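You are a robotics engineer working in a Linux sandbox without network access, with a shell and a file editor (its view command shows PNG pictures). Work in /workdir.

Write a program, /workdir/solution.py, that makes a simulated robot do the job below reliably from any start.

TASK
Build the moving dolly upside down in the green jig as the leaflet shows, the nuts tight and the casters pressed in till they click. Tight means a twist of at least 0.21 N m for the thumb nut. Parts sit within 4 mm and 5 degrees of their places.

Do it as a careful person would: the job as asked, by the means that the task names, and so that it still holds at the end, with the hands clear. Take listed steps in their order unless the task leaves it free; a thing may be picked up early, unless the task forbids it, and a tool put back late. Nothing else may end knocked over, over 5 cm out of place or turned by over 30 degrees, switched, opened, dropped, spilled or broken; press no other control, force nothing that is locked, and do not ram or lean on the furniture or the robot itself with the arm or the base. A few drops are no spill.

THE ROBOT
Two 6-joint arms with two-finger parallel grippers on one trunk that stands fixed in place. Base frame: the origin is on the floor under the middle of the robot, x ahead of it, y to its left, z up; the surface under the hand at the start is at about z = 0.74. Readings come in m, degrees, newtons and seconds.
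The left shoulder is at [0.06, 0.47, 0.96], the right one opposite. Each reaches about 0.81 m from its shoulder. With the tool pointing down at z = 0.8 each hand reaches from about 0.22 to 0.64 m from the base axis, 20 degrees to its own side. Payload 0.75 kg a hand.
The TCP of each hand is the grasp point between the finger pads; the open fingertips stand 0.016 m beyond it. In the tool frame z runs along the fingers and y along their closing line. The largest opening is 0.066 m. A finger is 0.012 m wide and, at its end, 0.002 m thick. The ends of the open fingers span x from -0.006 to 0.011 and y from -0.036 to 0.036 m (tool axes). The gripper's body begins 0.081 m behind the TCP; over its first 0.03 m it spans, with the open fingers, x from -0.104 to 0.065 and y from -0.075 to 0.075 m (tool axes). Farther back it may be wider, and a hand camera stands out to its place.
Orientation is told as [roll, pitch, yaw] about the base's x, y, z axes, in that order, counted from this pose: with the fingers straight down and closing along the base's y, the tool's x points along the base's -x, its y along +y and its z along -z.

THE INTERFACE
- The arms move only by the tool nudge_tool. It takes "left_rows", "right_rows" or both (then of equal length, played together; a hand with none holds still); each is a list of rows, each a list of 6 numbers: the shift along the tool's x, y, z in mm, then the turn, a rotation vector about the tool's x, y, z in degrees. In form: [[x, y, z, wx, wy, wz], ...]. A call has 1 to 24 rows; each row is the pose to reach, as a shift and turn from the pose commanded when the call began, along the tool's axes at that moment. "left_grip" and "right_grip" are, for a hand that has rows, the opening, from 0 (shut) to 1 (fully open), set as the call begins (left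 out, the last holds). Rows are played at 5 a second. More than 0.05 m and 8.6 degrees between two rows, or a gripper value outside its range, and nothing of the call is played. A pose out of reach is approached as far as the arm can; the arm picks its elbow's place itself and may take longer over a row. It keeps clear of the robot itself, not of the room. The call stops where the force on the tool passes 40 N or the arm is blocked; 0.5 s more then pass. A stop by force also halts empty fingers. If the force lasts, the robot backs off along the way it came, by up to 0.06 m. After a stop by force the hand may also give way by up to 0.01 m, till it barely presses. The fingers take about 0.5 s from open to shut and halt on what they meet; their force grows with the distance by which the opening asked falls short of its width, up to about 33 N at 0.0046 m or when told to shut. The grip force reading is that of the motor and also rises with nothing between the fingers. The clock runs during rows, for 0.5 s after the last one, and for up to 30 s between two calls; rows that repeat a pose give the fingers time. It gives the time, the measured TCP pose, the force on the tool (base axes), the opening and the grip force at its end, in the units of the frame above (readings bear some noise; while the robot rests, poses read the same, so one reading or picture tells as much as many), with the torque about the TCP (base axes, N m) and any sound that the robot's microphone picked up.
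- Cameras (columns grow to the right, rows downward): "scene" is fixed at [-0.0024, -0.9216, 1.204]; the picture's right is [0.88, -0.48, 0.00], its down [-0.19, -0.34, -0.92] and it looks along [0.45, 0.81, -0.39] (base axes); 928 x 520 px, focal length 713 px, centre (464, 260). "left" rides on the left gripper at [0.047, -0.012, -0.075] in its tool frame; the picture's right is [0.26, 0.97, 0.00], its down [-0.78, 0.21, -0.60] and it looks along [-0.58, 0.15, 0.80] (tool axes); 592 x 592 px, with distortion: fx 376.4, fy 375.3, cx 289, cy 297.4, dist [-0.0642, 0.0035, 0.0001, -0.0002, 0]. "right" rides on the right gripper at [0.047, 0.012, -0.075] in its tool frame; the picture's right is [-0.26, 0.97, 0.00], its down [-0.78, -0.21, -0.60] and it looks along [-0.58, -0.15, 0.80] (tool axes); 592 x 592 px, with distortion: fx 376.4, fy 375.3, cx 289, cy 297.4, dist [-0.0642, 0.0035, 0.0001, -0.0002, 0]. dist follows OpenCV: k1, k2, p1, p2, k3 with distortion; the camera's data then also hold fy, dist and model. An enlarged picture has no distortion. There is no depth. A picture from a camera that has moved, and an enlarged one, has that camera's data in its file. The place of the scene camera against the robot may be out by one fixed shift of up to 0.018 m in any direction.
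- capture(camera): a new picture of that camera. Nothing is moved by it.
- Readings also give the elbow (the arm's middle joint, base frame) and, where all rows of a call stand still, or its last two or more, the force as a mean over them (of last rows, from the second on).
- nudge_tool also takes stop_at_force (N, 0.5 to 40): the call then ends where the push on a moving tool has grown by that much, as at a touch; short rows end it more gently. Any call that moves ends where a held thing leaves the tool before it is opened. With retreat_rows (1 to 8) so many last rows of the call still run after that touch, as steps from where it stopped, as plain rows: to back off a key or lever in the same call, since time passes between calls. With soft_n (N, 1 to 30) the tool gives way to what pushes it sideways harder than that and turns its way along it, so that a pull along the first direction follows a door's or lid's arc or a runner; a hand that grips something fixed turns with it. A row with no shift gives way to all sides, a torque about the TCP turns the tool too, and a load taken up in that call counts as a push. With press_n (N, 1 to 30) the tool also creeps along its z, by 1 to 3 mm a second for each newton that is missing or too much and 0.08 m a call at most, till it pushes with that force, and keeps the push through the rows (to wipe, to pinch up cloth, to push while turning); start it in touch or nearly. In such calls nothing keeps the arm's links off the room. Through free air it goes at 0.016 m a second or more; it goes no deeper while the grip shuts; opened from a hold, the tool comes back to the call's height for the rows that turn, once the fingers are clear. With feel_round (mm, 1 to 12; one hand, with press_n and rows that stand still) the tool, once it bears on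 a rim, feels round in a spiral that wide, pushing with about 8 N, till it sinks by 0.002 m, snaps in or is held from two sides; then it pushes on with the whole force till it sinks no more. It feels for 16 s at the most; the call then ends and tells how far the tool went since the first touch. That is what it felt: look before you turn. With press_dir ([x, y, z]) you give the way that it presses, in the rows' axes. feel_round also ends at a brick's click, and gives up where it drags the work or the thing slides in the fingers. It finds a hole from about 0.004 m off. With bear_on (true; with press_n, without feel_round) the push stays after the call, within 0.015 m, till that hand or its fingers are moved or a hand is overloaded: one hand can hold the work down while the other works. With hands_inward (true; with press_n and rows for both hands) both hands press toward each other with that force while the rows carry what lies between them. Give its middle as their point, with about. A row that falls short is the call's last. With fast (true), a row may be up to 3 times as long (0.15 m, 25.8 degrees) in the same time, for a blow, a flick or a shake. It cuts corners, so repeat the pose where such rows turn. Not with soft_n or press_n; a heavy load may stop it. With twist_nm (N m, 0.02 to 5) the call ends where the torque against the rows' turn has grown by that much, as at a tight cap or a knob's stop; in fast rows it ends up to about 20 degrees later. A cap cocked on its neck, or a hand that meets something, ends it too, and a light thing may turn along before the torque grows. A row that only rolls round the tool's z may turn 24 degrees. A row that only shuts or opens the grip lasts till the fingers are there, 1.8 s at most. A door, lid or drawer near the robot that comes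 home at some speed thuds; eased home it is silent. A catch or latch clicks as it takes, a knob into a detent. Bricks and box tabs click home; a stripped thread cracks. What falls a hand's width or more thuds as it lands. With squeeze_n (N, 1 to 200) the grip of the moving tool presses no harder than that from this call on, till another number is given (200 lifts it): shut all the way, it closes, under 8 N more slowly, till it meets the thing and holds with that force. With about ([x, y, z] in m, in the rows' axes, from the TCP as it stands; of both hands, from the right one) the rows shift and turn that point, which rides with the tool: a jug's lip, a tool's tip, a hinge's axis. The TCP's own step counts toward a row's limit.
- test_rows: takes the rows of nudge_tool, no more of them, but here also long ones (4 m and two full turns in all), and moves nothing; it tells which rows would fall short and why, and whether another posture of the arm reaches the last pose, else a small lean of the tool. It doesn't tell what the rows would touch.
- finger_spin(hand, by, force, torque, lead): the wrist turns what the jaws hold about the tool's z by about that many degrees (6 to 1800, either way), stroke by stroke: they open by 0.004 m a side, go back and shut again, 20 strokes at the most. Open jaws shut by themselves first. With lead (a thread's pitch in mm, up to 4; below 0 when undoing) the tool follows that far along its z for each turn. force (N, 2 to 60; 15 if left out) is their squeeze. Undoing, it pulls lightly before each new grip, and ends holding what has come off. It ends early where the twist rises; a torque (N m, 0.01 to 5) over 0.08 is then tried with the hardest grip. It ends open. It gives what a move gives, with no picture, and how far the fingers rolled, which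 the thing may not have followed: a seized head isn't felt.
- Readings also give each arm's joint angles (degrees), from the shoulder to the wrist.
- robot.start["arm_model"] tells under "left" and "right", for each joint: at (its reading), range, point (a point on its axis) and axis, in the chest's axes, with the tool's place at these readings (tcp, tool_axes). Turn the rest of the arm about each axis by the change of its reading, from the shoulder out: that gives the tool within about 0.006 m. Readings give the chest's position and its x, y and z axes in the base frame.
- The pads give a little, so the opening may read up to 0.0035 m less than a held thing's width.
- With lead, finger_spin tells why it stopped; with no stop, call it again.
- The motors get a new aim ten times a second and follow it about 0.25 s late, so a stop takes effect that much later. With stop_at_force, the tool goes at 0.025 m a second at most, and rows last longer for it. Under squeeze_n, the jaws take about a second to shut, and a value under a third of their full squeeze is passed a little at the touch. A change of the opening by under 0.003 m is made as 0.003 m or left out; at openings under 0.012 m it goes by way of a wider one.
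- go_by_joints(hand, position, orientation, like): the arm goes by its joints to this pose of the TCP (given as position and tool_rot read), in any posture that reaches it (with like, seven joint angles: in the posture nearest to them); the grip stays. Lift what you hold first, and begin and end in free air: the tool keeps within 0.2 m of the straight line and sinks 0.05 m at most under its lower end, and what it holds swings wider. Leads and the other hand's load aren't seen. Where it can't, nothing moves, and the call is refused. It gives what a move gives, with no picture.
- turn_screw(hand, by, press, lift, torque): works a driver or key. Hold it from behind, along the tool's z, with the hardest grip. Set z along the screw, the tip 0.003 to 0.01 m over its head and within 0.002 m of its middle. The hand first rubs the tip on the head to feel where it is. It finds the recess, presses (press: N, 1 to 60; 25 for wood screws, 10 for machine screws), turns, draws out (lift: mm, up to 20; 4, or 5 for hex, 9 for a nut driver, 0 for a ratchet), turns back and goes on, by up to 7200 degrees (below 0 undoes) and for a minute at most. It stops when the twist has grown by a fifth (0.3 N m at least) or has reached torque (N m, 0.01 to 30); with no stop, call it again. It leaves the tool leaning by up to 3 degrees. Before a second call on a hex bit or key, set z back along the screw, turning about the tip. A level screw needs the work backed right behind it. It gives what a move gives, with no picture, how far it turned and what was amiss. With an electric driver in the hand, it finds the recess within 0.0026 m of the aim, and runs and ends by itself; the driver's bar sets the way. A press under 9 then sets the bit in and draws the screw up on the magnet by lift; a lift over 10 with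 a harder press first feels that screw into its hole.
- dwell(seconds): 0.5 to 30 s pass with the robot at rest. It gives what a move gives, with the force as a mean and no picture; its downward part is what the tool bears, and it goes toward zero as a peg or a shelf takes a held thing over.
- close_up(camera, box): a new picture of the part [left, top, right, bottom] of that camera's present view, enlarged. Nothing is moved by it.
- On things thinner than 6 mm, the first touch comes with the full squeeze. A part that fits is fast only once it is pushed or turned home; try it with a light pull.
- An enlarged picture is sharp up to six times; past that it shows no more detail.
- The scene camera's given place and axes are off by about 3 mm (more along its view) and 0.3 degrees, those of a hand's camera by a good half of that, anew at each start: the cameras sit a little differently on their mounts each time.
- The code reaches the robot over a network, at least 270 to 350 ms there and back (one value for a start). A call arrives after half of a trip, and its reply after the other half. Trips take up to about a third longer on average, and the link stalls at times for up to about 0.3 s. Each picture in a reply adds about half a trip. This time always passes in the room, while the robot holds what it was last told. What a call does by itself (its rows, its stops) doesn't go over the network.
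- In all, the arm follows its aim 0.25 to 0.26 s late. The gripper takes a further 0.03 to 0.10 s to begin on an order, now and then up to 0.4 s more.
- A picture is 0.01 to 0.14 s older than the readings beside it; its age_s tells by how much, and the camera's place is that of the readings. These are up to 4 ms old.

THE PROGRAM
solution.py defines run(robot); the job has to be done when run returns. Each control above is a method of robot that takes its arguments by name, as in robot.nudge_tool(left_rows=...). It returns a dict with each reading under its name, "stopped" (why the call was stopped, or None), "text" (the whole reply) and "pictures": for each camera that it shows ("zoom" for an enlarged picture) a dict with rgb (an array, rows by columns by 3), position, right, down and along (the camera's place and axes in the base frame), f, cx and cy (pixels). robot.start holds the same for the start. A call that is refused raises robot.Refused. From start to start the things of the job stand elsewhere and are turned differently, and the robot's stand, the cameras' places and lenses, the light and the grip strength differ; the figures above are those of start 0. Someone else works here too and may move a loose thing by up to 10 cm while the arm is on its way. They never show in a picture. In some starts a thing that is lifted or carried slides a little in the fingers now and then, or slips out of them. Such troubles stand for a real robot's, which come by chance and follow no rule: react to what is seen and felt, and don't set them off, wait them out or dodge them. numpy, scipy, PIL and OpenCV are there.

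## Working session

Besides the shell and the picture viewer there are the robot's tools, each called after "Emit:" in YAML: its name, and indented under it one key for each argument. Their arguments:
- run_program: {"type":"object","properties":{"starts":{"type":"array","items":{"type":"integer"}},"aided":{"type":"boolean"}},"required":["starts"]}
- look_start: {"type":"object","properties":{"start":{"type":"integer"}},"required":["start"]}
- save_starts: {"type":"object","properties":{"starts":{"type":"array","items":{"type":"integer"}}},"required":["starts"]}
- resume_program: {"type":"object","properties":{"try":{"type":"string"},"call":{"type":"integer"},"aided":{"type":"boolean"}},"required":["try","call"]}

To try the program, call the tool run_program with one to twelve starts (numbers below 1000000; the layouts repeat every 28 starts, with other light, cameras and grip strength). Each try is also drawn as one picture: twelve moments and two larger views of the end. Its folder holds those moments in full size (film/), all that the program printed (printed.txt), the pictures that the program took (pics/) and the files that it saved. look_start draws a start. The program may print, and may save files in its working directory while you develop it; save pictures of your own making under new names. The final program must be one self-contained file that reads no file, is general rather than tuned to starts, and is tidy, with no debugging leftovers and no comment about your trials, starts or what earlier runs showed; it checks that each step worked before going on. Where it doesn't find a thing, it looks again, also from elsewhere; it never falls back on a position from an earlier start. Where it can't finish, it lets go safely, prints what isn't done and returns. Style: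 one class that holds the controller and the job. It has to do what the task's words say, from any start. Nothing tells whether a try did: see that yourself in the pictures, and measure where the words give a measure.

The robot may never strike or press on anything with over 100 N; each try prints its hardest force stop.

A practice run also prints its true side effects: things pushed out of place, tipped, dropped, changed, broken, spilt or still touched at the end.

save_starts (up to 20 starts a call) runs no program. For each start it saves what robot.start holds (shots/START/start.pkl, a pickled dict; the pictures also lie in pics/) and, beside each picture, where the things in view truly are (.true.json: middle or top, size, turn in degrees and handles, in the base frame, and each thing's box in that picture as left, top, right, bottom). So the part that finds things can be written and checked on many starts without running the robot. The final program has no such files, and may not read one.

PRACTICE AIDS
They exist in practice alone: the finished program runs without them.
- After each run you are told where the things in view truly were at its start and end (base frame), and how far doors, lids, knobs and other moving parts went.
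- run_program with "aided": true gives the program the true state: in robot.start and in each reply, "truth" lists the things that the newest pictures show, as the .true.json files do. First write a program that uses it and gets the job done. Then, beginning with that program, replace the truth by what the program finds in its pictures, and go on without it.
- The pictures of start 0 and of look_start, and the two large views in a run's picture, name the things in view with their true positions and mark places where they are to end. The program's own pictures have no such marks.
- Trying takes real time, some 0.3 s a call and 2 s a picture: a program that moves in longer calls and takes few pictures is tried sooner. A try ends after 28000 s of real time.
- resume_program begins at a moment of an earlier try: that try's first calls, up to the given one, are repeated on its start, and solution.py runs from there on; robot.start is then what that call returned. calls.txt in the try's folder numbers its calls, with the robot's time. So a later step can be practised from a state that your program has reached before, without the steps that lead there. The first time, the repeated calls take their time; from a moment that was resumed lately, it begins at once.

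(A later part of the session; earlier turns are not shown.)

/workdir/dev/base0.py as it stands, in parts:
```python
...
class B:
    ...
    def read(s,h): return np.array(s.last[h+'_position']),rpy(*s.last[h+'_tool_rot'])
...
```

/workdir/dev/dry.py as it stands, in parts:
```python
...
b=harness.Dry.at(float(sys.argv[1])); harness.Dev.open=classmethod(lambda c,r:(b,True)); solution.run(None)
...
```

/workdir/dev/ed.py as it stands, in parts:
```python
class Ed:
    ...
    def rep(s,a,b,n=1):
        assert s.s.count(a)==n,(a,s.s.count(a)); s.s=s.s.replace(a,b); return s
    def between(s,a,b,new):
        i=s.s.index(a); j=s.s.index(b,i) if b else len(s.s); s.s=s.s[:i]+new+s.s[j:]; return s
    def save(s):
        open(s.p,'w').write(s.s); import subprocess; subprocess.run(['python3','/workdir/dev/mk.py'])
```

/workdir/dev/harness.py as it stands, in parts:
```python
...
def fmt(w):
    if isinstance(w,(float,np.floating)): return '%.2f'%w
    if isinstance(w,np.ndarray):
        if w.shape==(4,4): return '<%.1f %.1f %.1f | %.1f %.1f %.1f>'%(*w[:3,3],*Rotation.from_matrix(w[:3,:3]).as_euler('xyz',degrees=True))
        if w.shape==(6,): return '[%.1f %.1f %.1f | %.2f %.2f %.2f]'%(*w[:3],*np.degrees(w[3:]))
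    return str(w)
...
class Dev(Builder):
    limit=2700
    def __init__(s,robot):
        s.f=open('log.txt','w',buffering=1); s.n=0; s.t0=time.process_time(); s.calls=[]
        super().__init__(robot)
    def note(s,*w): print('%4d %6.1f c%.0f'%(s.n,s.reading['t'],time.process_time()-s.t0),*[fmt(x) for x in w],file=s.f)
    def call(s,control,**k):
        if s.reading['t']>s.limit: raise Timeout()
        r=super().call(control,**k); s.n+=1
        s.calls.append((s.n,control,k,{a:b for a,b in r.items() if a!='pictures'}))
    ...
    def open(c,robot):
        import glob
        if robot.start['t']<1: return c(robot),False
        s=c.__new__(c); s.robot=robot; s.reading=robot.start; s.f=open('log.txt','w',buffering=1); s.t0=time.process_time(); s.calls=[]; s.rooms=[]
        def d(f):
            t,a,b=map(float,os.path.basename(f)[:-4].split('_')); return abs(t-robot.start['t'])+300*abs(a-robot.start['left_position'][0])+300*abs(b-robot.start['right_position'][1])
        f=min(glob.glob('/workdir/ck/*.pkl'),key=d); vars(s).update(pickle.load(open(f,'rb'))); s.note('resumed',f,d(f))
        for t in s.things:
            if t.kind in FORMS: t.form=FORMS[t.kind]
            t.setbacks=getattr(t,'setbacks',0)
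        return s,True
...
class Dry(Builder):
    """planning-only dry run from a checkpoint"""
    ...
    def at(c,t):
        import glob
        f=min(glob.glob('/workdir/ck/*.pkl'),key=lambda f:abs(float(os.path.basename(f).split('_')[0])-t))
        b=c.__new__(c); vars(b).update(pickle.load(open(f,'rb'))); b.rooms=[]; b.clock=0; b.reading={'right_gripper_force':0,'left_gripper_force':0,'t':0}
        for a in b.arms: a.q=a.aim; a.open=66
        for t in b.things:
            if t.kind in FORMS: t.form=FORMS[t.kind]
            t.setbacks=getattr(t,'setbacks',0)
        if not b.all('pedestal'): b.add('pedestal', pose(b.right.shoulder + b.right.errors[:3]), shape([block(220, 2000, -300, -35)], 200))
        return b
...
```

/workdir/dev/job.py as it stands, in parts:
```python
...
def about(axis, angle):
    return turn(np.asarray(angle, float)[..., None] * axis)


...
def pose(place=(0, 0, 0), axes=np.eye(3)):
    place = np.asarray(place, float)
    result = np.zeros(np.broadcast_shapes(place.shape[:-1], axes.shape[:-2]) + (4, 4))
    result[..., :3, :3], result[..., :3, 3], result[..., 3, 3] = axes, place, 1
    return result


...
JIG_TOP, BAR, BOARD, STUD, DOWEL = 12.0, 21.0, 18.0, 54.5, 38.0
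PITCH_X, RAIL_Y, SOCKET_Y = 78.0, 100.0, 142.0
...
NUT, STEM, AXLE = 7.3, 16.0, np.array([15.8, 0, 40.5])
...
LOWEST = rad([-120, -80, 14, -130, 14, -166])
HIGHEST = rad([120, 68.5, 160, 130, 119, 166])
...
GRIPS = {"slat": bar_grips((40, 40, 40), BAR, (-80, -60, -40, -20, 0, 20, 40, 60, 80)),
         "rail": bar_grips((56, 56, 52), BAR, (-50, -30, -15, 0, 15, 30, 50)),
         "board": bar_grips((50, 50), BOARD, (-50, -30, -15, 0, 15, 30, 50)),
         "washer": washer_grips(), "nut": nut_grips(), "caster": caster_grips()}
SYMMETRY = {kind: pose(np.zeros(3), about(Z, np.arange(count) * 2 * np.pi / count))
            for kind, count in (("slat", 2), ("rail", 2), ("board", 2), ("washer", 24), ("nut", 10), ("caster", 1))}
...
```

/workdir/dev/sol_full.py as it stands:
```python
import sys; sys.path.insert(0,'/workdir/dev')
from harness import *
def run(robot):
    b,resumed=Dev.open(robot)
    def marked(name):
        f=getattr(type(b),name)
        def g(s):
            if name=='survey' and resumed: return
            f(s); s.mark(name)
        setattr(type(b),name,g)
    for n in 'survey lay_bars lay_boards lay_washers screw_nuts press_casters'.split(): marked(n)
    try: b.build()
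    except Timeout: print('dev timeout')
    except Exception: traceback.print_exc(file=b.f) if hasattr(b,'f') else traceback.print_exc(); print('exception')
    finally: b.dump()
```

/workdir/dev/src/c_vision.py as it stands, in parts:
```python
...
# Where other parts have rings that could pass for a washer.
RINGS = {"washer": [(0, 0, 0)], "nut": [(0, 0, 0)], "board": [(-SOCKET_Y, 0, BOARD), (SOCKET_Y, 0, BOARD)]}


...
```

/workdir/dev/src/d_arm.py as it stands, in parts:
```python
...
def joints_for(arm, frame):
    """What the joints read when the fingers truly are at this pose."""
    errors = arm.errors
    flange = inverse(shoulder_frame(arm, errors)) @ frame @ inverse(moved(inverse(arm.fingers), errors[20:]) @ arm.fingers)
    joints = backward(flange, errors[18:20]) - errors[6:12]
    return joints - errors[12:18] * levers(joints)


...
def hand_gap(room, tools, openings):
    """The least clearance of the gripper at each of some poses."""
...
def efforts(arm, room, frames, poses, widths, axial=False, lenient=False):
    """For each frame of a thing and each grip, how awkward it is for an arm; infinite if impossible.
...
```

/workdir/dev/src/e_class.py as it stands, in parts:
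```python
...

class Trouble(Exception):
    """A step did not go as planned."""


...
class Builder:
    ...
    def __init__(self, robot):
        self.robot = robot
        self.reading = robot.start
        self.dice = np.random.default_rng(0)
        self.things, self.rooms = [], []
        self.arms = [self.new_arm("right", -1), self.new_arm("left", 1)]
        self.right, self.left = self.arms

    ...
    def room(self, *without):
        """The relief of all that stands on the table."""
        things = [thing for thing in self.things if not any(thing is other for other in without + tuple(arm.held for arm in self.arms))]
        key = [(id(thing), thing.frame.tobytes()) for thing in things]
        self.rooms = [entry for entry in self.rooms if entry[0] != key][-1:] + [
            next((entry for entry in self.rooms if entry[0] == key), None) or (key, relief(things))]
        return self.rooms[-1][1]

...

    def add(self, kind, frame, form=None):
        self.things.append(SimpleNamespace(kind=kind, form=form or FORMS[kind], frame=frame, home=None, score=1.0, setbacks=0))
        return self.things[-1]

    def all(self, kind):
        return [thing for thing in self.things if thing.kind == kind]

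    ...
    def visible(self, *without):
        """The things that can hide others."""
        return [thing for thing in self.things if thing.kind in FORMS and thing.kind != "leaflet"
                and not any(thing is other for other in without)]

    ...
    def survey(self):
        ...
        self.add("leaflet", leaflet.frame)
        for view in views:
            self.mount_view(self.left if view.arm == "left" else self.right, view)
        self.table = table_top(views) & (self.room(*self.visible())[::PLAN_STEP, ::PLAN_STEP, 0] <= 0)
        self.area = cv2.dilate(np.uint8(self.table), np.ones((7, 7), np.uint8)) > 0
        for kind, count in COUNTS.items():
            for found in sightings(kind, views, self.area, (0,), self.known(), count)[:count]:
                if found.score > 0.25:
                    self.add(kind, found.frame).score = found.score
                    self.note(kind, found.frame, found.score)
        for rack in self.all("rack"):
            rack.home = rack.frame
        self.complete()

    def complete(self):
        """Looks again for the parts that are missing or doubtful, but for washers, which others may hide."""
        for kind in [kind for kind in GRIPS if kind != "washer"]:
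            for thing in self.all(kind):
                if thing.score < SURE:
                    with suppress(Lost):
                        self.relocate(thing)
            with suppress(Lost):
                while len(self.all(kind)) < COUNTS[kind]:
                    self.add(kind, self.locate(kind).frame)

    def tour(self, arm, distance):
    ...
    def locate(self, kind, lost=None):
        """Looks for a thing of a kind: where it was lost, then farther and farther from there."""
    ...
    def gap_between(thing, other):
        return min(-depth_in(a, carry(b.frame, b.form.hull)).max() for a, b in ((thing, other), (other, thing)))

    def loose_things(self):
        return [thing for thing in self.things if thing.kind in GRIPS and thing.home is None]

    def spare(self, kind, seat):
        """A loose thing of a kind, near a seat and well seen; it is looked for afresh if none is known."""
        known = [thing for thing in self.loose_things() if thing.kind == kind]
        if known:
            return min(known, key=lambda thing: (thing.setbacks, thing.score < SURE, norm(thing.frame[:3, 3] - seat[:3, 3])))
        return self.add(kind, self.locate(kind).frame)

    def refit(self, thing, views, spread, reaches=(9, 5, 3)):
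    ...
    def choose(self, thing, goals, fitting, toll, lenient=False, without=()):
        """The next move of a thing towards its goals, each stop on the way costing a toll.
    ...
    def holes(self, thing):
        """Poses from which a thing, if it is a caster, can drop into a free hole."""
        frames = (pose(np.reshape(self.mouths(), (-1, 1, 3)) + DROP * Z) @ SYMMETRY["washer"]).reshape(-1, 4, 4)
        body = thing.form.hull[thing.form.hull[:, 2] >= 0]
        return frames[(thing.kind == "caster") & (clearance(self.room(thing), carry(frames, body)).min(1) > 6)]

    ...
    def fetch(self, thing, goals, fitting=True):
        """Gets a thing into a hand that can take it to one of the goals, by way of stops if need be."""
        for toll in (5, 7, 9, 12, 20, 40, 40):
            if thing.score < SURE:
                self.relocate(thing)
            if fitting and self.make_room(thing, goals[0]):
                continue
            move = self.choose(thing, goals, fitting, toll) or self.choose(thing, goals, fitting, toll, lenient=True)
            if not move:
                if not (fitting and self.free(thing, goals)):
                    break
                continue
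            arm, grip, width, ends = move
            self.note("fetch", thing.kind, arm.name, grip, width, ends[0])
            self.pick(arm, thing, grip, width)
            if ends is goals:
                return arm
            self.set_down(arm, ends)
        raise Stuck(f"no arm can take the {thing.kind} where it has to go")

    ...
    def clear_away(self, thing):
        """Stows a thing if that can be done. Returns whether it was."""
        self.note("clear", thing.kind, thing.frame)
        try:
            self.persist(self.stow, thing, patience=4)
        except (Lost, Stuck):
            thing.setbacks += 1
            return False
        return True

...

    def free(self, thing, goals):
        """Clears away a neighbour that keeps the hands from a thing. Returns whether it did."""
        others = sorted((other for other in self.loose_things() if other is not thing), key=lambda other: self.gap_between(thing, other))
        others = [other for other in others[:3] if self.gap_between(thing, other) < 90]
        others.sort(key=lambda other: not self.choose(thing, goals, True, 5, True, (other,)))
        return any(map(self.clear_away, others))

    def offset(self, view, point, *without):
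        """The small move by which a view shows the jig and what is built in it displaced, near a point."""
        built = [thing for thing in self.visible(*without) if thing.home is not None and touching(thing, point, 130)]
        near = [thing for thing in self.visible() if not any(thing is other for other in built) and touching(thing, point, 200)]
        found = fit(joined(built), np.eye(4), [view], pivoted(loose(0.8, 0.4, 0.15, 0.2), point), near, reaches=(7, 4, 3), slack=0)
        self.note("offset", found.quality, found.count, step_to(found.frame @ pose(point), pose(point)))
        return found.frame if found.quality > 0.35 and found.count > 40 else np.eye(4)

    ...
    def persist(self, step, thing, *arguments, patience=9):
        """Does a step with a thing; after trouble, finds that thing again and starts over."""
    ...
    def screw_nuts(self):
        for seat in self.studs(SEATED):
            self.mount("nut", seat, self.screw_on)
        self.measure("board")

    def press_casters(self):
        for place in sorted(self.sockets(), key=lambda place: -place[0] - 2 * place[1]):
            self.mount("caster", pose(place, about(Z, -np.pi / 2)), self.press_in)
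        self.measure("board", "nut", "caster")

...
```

View /workdir/m.png

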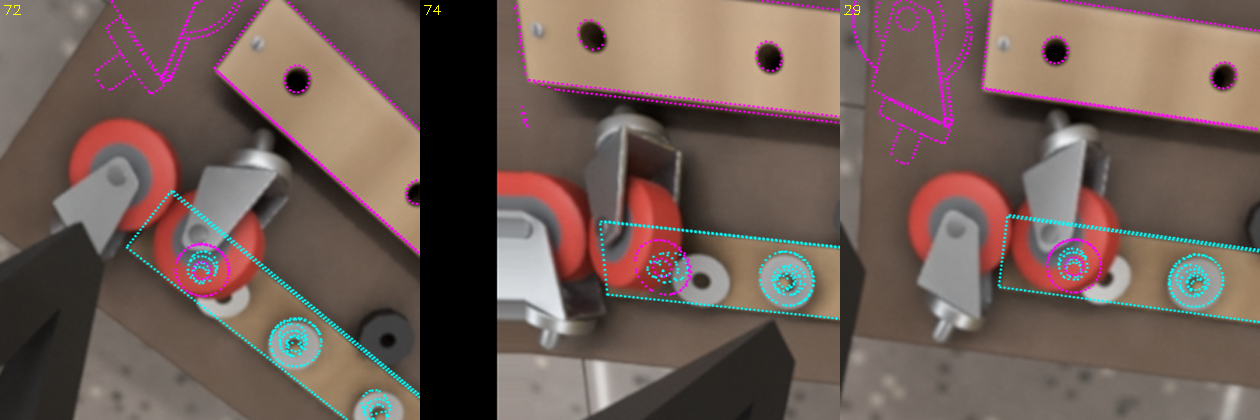

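```bash
cd /workdir/dev; cat > /tmp/e6.py <<'EOF'
from ed import Ed
e=Ed('c_vision.py')
e.rep('''RINGS = {"washer": [(0, 0, 0)], "nut": [(0, 0, 0)], "board": [(-SOCKET_Y, 0, BOARD), (SOCKET_Y, 0, BOARD)]}
''','''RINGS = {"washer": [(0, 0, 0)], "nut": [(0, 0, 0)], "board": [(-SOCKET_Y, 0, BOARD), (SOCKET_Y, 0, BOARD)],
         "caster": [(0, 0, 4), AXLE - 3 * Y, AXLE + 3 * Y]}
''').save()
e=Ed('e_class.py')
e.rep('self.things, self.rooms = [], []','self.things, self.rooms, self.waiting = [], [], []')
e.rep('''                    self.add(kind, self.locate(kind).frame)
''','''                    self.discover(kind)
''')
e.rep('''        return self.add(kind, self.locate(kind).frame)
''','''        return self.discover(kind)

    def discover(self, kind):
        found = self.locate(kind)
        return self.add(kind, found.frame, score=found.score)
''')
e.rep('''    def add(self, kind, frame, form=None):''','''    def add(self, kind, frame, form=None, score=1.0):''')
e.rep('home=None, score=1.0, setbacks','home=None, score=score, setbacks')
e.rep('self.add(kind, found.frame).score = found.score','self.add(kind, found.frame, score=found.score)')
e.rep('''            if not move:
                if not (fitting and self.free(thing, goals)):
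                    break
                continue
''','''            if not move and self.free(thing, goals, fitting):
                raise Trouble(f"the {thing.kind} was hemmed in")
            if not move:
                break
''')
e.between('    def free(self','    def offset(self','''    def free(self, thing, goals, fitting):
        """Clears away a neighbour that keeps the hands from a thing. Returns whether it did."""
        self.waiting.append(thing)
        try:
            others = [other for other in self.loose_things() if not among(other, self.waiting) and self.gap_between(thing, other) < 70]
            others = sorted(others, key=lambda other: self.gap_between(thing, other))[:4 - len(self.waiting)]
            others.sort(key=lambda other: not self.choose(thing, goals, fitting, 5, True, (other,)))
            return any(map(self.clear_away, others))
        finally:
            self.waiting.pop()

''')
e.rep('not any(thing is other for other in without + tuple(arm.held for arm in self.arms))','not among(thing, without + tuple(arm.held for arm in self.arms))')
e.rep('''and thing.kind != "leaflet"
                and not any(thing is other for other in without)]''','''and thing.kind != "leaflet" and not among(thing, without)]''')
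e.rep('not any(thing is other for other in built)','not among(thing, built)')
e.rep('''class Trouble(''','''def among(thing, things):
    return any(thing is other for other in things)


class Trouble(''')
e.rep('self.persist(self.stow, thing, patience=4)','self.persist(self.stow, thing, patience=5)')
e.save()
EOF
PYTHONPATH=. python3 /tmp/e6.py
python3 - <<'EOF'
p='/workdir/dev/harness.py'; s=open(p).read()
s=s.replace("b.rooms=[]; b.clock=0","b.rooms=[]; b.waiting=[]; b.clock=0").replace("s.calls=[]; s.rooms=[]\n","s.calls=[]; s.rooms=[]; s.waiting=[]\n").replace("limit=2700","limit=2900")
s=s.replace("if not b.all('pedestal')","b.withdraw=lambda arm:None\n        if not b.all('pedestal')")
open(p,'w').write(s)
EOF
cd /workdir; cp dev/sol_full.py solution.py; (time python3 dev/dry.py 135.6) > /tmp/a.txt 2>&1 &  (cd /workdir; time python3 dev/dry.py 902) > /tmp/b.txt 2>&1; wait; grep -E 'plans|TROUBLE|clear|Error|real|File|Stopped|Maximum' /tmp/a.txt | cut -c1-100 | tr '\n' ';' ; echo; echo; grep -E 'plans|TROUBLE|clear|Error|real|File|Stopped|Maximum' /tmp/b.txt | cut -c1-100 | tr '\n' ';'
```

```text
  0 c2 plans 0.00 0.00 False 0;  33 c5 plans 43.87 27.71 False 0;  63 c6 plans 0.00 0.00 False 0;  93 c7 plans 0.37 0.37 False 0;  154 c10 plans 13.89 8.62 False 0;  187 c11 plans 0.42 0.42 False 0;  225 c12 plans 0.61 0.61 False 0;  291 c13 clear caster <-98.8 -359.2 12.3 | -62.3 15.8 -142.3>;  291 c13 plans inf inf False 0;  291 c18 plans inf 23.91 True 0;  328 c19 plans 5.16 5.16 False 0;  362 c23 plans 10.35 10.35 False 0;  396 c24 plans 1.98 1.98 False 0;  431 c24 plans 0.94 0.94 False 0;  463 c25 plans 2.44 2.44 False 0;  495 c25 plans 6.87 6.87 False 0;  753 c26 plans 1.75 1.75 False 0;  885 c27 plans 0.44 0.44 False 0;  1021 c28 plans 0.50 0.50 False 0;  1185 c32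 plans inf 24.63 False 0;  1214 c36 plans inf 21.65 False 0;  1253 c40 plans inf 14.46 False 0;  1293 c41 plans 2.03 2.03 False 0;  1339 c41 plans 0.89 0.89 False 0;  1383 c45 plans inf 11.72 False 0;  1414 c50 plans inf 8.79 False 0;  1452 c50 plans 0.22 0.22 False 0;  1493 c55 plans inf 9.96 False 0;  1532 c55 plans 0.22 0.22 False 0;Maximum res 201.088;real	0m56.962s;

  0 c2 plans 6.10 6.10 False 0;  30 c3 plans 6.10 6.10 False 0;  61 c5 plans 6.89 6.89 False 0;  123 c9 plans 9.61 9.61 False 0;  154 c13 plans 10.88 10.88 False 0;  216 c19 plans 9.78 9.78 False 0;  249 c19 plans 3.59 3.59 False 0;  284 c20 plans 3.19 3.19 False 0;  318 c21 plans 0.63 0.63 False 0;  352 c21 plans 0.94 0.94 False 0;  384 c21 plans 3.50 3.50 False 0;  417 c22 plans 0.94 0.94 False 0;  450 c22 plans 4.37 4.37 False 0;  482 c25 plans 17.70 14.33 False 0;  514 c26 plans 5.63 5.63 False 0;  766 c28 plans 7.77 7.77 False 0;  1031 c29 plans 0.97 0.97 False 0;  1167 c31 plans 0.02 0.02 False 0;  1296 c32 plans 1.06 1.06 False 0;  1429 c33 plans 1.06 1.06 False 0;  1561 c35 plans 1.06 1.06 False 0;  1694 c36 plans 1.06 1.06 False 0;  1854 c40 plans inf 22.62 False 0;  1889 c42 plans inf 11.71 False 0;  1925 c43 plans 2.11 2.11 False 0;  1967 c46 plans inf inf False 0;  1967 c50 plans inf inf True 0;  1967 c53 plans inf inf True 1;  1967 c53 clear caster <-174.4 -258.7 16.1 | -92.6 2.4 -177.1>;  1967 c58 plans 22.83 8.65 False 0;  2006 c59 plans 2.47 2.47 False 0;  2043 c59 TROUBLE the caster was hemmed in;  2043 c63 plans inf inf False 0;  2043 c66 plans inf inf True 0;  2043 c69 plans inf inf True 1;  2043 c69 clear caster <-107.8 -320.2 19.1 | 0.0 0.0 120.0>;  2043 c70 plans 2.14 2.14 False 0;  2075 c70 TROUBLE the caster was hemmed in;  2075 c73 plans inf inf False 0;  2075 c76 plans inf inf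 True 0;  2075 c76 TROUBLE no arm can take the caster where it has to go;  2075 c80 plans inf inf False 0;  2075 c83 plans inf inf True 0;  2075 c83 TROUBLE no arm can take the caster where it has to go;  2075 c86 plans inf inf False 0;  2075 c89 plans inf inf True 0;  2075 c89 TROUBLE no arm can take the caster where it has to go;  2075 c92 plans inf inf False 0;  2075 c94 plans inf inf True 0;  2075 c94 TROUBLE no arm can take the caster where it has to go;  2075 c96 plans inf inf False 0;  2075 c98 plans inf inf True 0;  2075 c98 TROUBLE no arm can take the caster where it has to go;  2075 c100 plans inf inf False 0;  2075 c103 plans inf inf True 0;  2075 c103 TROUBLE no arm can take the caster where it has to go;  2075 c107 plans inf inf False 0;  2075 c110 plans inf inf True 0;  2075 c110 TROUBLE no arm can take the caster where it has to go;  2075 c113 plans inf inf False 0;  2075 c115 plans inf inf True 0;  2075 c115 TROUBLE no arm can take the caster where it has to go;Stopped because no arm can take the caster where it has to go. Not done: the casters.;Maximum res 230.936;real	1m56.075s;
```

```bash
cd /workdir/dev; python3 - <<'EOF'
from harness import *
b=Dry.at(902)
for t in b.things:
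    if t.kind in('caster','nut','rack'): print(t.kind,fmt(t.frame),fmt(t.score))
b=Dry.at(135.6)
c=b.all('caster')[3]
for k in range(4): b.choose(c,b.holes(c),False,5,True)
b.choose(c,b.holes(c),False,5,False,(b.all('caster')[2],))
EOF
```

```text
rack <4.7 -320.4 0.2 | -0.1 -0.1 -0.0> 0.73
caster <-174.6 -130.8 15.7 | 82.0 10.0 111.3> 0.70
caster <-142.0 -440.9 16.2 | 93.1 0.3 161.4> 0.69
caster <117.5 -320.0 19.3 | 0.0 -0.0 0.0> 0.08
caster <-174.4 -258.7 16.1 | -92.6 2.4 -177.1> 0.40
nut <172.8 -395.0 7.8 | 0.0 0.1 -9.7> 0.76
nut <-40.2 -378.8 7.5 | 0.3 0.1 -14.4> 0.74
nut <205.4 -313.7 7.7 | -0.3 0.0 -2.7> 0.74
nut <304.1 -328.2 7.5 | 0.2 0.1 -18.0> 0.69
  0 c4 plans inf inf True 0
  0 c6 plans inf inf True 0
  0 c8 plans inf inf True 0
  0 c11 plans inf inf True 0
  0 c12 plans 4.52 4.52 False 1
```

```bash
cd /workdir/dev; cat > why.py <<'EOF'
from harness import *
def why(b,thing,arm,without=(),top=14):
    g=GRIPS[thing.kind]; room=b.room(thing,*without); T=(thing.frame@SYMMETRY[thing.kind][:,None]@g.poses).reshape(-1,4,4); n=len(g.costs)
    slant=np.degrees(np.arccos(np.clip(-T[:,2,2],-1,1))); q=joints_for(arm,T); viol=np.degrees(np.maximum(LOWEST-q,q-HIGHEST))
    gap=hand_gap(room,T,np.tile(np.minimum(g.widths+7,66),len(T)//n)); e=efforts(arm,room,thing.frame@SYMMETRY[thing.kind],g.poses,g.widths,thing.kind=='caster').ravel(); el=efforts(arm,room,thing.frame@SYMMETRY[thing.kind],g.poses,g.widths,False,True).ravel()
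    bad=np.maximum(slant-68,0)+np.maximum(viol.max(1),0)+2*np.maximum(.5-gap,0)
    for k in np.argsort(bad)[:top]: print(k%n,g.purposes[k%n],g.widths[k%n],'slant %.0f roll %.2f gap %.1f'%(slant[k],T[k,2,1],gap[k]),np.degrees(q[k]).round(),'e %.1f %.1f'%(e[k],el[k]))
if __name__=='__main__':
    b=Dry.at(902); c=b.all('caster')[1]; why(b,c,b.right,tuple(b.all('washer')))
EOF
python3 why.py
```

```text
60 turn 35.0 slant 42 roll -0.00 gap 7.2 [ -43.   26.  137.   54.   52. -159.] e 3.4 2.6
61 turn 35.0 slant 27 roll -0.00 gap 8.8 [ -34.   18.  141.   48.   39. -146.] e 4.8 3.6
62 turn 35.0 slant 12 roll -0.00 gap 8.5 [ -22.   12.  143.   31.   28. -120.] e 5.9 4.4
63 turn 35.0 slant 3 roll -0.00 gap 7.3 [ -9.  11. 144.  -1.  25. -78.] e 6.0 4.5
86 turn 9.2 slant 2 roll -0.00 gap 12.6 [-18.  11. 144.  11.  24. -92.] e 6.3 4.7
101 shift 50.0 slant 3 roll 0.03 gap 6.5 [  -0.   12.  145.   -1.   24. -108.] e 6.7 5.0
102 shift 50.0 slant 33 roll 0.03 gap 6.2 [ 26.  18. 149. -62.  34. -25.] e 9.3 6.7
104 shift 50.0 slant 3 roll 0.05 gap 8.2 [  -1.   11.  145.   -1.   24. -130.] e 6.8 5.1
96 shift 50.0 slant 3 roll 0.02 gap 3.0 [ -0.  12. 145.  -1.  24. -86.] e 8.0 6.3
97 shift 50.0 slant 33 roll 0.02 gap 2.8 [ 24.  21. 141. -42.  42. -26.] e 6.3 5.1
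98 shift 50.0 slant 48 roll 0.02 gap 1.3 [ 32.  31. 136. -45.  55. -15.] e 7.3 6.6
99 shift 50.0 slant 43 roll 0.03 gap 4.2 [ -26.   32.  124.   33.   63. -160.] e 0.9 0.8
100 shift 50.0 slant 28 roll 0.03 gap 6.0 [ -20.   23.  132.   30.   49. -153.] e 1.7 1.3
92 shift 50.0 slant 3 roll -0.00 gap 3.3 [ -0.  12. 145.  -1.  24. -64.] e 7.5 5.9
```

```bash
cd /workdir/dev; grep -E 'fetch caster|clear' /tmp/b.txt | cut -c1-150; python3 - <<'EOF'
from why import *
b=Dry.at(902)
for c in b.all('caster'):
    print(fmt(c.frame)); b.choose(c,pose([[-78,142,51]],about(Z,-np.pi/2)),True,5)
EOF
```

```text
  1854 c40 fetch caster right <2.3 14.0 10.8 | -169.7 59.6 98.9> 35.00 <42.2 -320.4 27.2 | 0.0 0.0 45.0>
  1889 c42 fetch caster right <-1.4 0.0 32.4 | 180.0 30.0 180.0> 27.00 <-129.3 238.0 12.5 | 0.0 52.0 -90.0>
  1925 c43 fetch caster left <-1.4 0.0 32.4 | 180.0 30.0 180.0> 27.00 <78.0 142.5 51.0 | 0.0 0.0 -90.0>
  1967 c53 clear caster <-174.4 -258.7 16.1 | -92.6 2.4 -177.1>
  1967 c58 fetch caster right <0.1 -7.2 -3.6 | -7.3 -44.8 -84.8> 35.00 <4.0 -272.4 16.5 | -93.5 0.0 15.0>
  2006 c59 fetch caster right <2.1 -17.8 9.6 | -172.7 -44.8 84.8> 35.00 <-107.8 -320.2 27.1 | 0.0 0.0 0.0>
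  2043 c69 clear caster <-107.8 -320.2 19.1 | 0.0 0.0 120.0>
  2043 c70 fetch caster right <1.3 0.0 33.1 | 180.0 20.0 180.0> 27.00 <-32.8 -320.3 27.1 | 0.0 0.0 0.0>
<-174.6 -130.8 15.7 | 82.0 10.0 111.3>
  0 c5 plans inf 9.63 False 0
<-142.0 -440.9 16.2 | 93.1 0.3 161.4>
  0 c8 plans inf 10.37 False 0
<117.5 -320.0 19.3 | 0.0 -0.0 0.0>
  0 c8 plans 1.98 1.98 False 0
<-174.4 -258.7 16.1 | -92.6 2.4 -177.1>
  0 c12 plans inf 15.65 False 0
```

```bash
cd /workdir/dev; python3 - <<'EOF' 2>&1 | grep -E 'plans|fetch caster|TROUBLE|clear|Error|File' | cut -c1-150
from why import *
b=Dry.at(902)
b.screw_nuts(); b.press_casters()
EOF
```

```text
  0 c5 plans 17.70 14.32 False 0
  29 c6 plans 5.62 5.62 False 0
  278 c7 plans 0.97 0.97 False 0
  417 c8 plans 0.02 0.02 False 0
  543 c13 plans 7.35 7.35 False 0
  703 c18 plans inf 19.29 False 0
  703 c18 fetch caster right <2.4 14.6 11.6 | -171.6 51.7 96.6> 35.00 <-32.8 -320.3 27.1 | 0.0 0.0 -120.0>
  738 c22 plans inf 12.55 False 0
  738 c22 fetch caster right <1.3 0.0 33.1 | 180.0 20.0 180.0> 27.00 <-78.6 141.4 59.0 | 0.0 0.0 15.0>
  774 c22 plans 2.53 2.53 False 0
  774 c22 fetch caster left <-1.4 0.0 32.4 | 180.0 30.0 180.0> 27.00 <78.0 142.5 51.0 | 0.0 0.0 -90.0>
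  821 c26 plans inf 10.37 False 0
  821 c26 fetch caster right <2.5 15.1 12.3 | -172.7 44.8 95.2> 35.00 <42.2 -320.4 27.2 | 0.0 0.0 45.0>
  861 c27 plans 1.78 1.78 False 0
  861 c27 fetch caster right <9.7 0.0 32.2 | 180.0 -10.0 180.0> 27.00 <-78.6 141.4 51.0 | 0.0 0.0 -90.0>
  902 c27 plans 0.22 0.22 False 0
  902 c27 fetch caster right <4.2 0.0 33.3 | 180.0 10.0 180.0> 27.00 <77.9 -141.5 51.0 | 0.0 0.0 -90.0>
  940 c31 plans inf 14.43 False 0
  940 c31 fetch caster right <0.3 -10.4 -2.1 | -10.3 -59.6 -81.1> 35.00 <-45.4 -218.2 16.5 | -93.5 0.0 -165.0>
  969 c35 plans inf 9.55 False 0
  969 c35 fetch caster right <2.0 -17.0 8.5 | -171.6 -51.7 83.4> 35.00 <-32.8 -320.3 27.1 | 0.0 0.0 0.0>
  1006 c35 plans 0.22 0.22 False 0
  1006 c35 fetch caster right <9.7 0.0 32.2 | 180.0 -10.0 180.0> 27.00 <-78.0 -142.6 51.0 | 0.0 0.0 -90.0>
```

```bash
cd /workdir; cp -r dev/src dev/src_034; cp dev/sol_full.py solution.py
```

```text
(no output)
```

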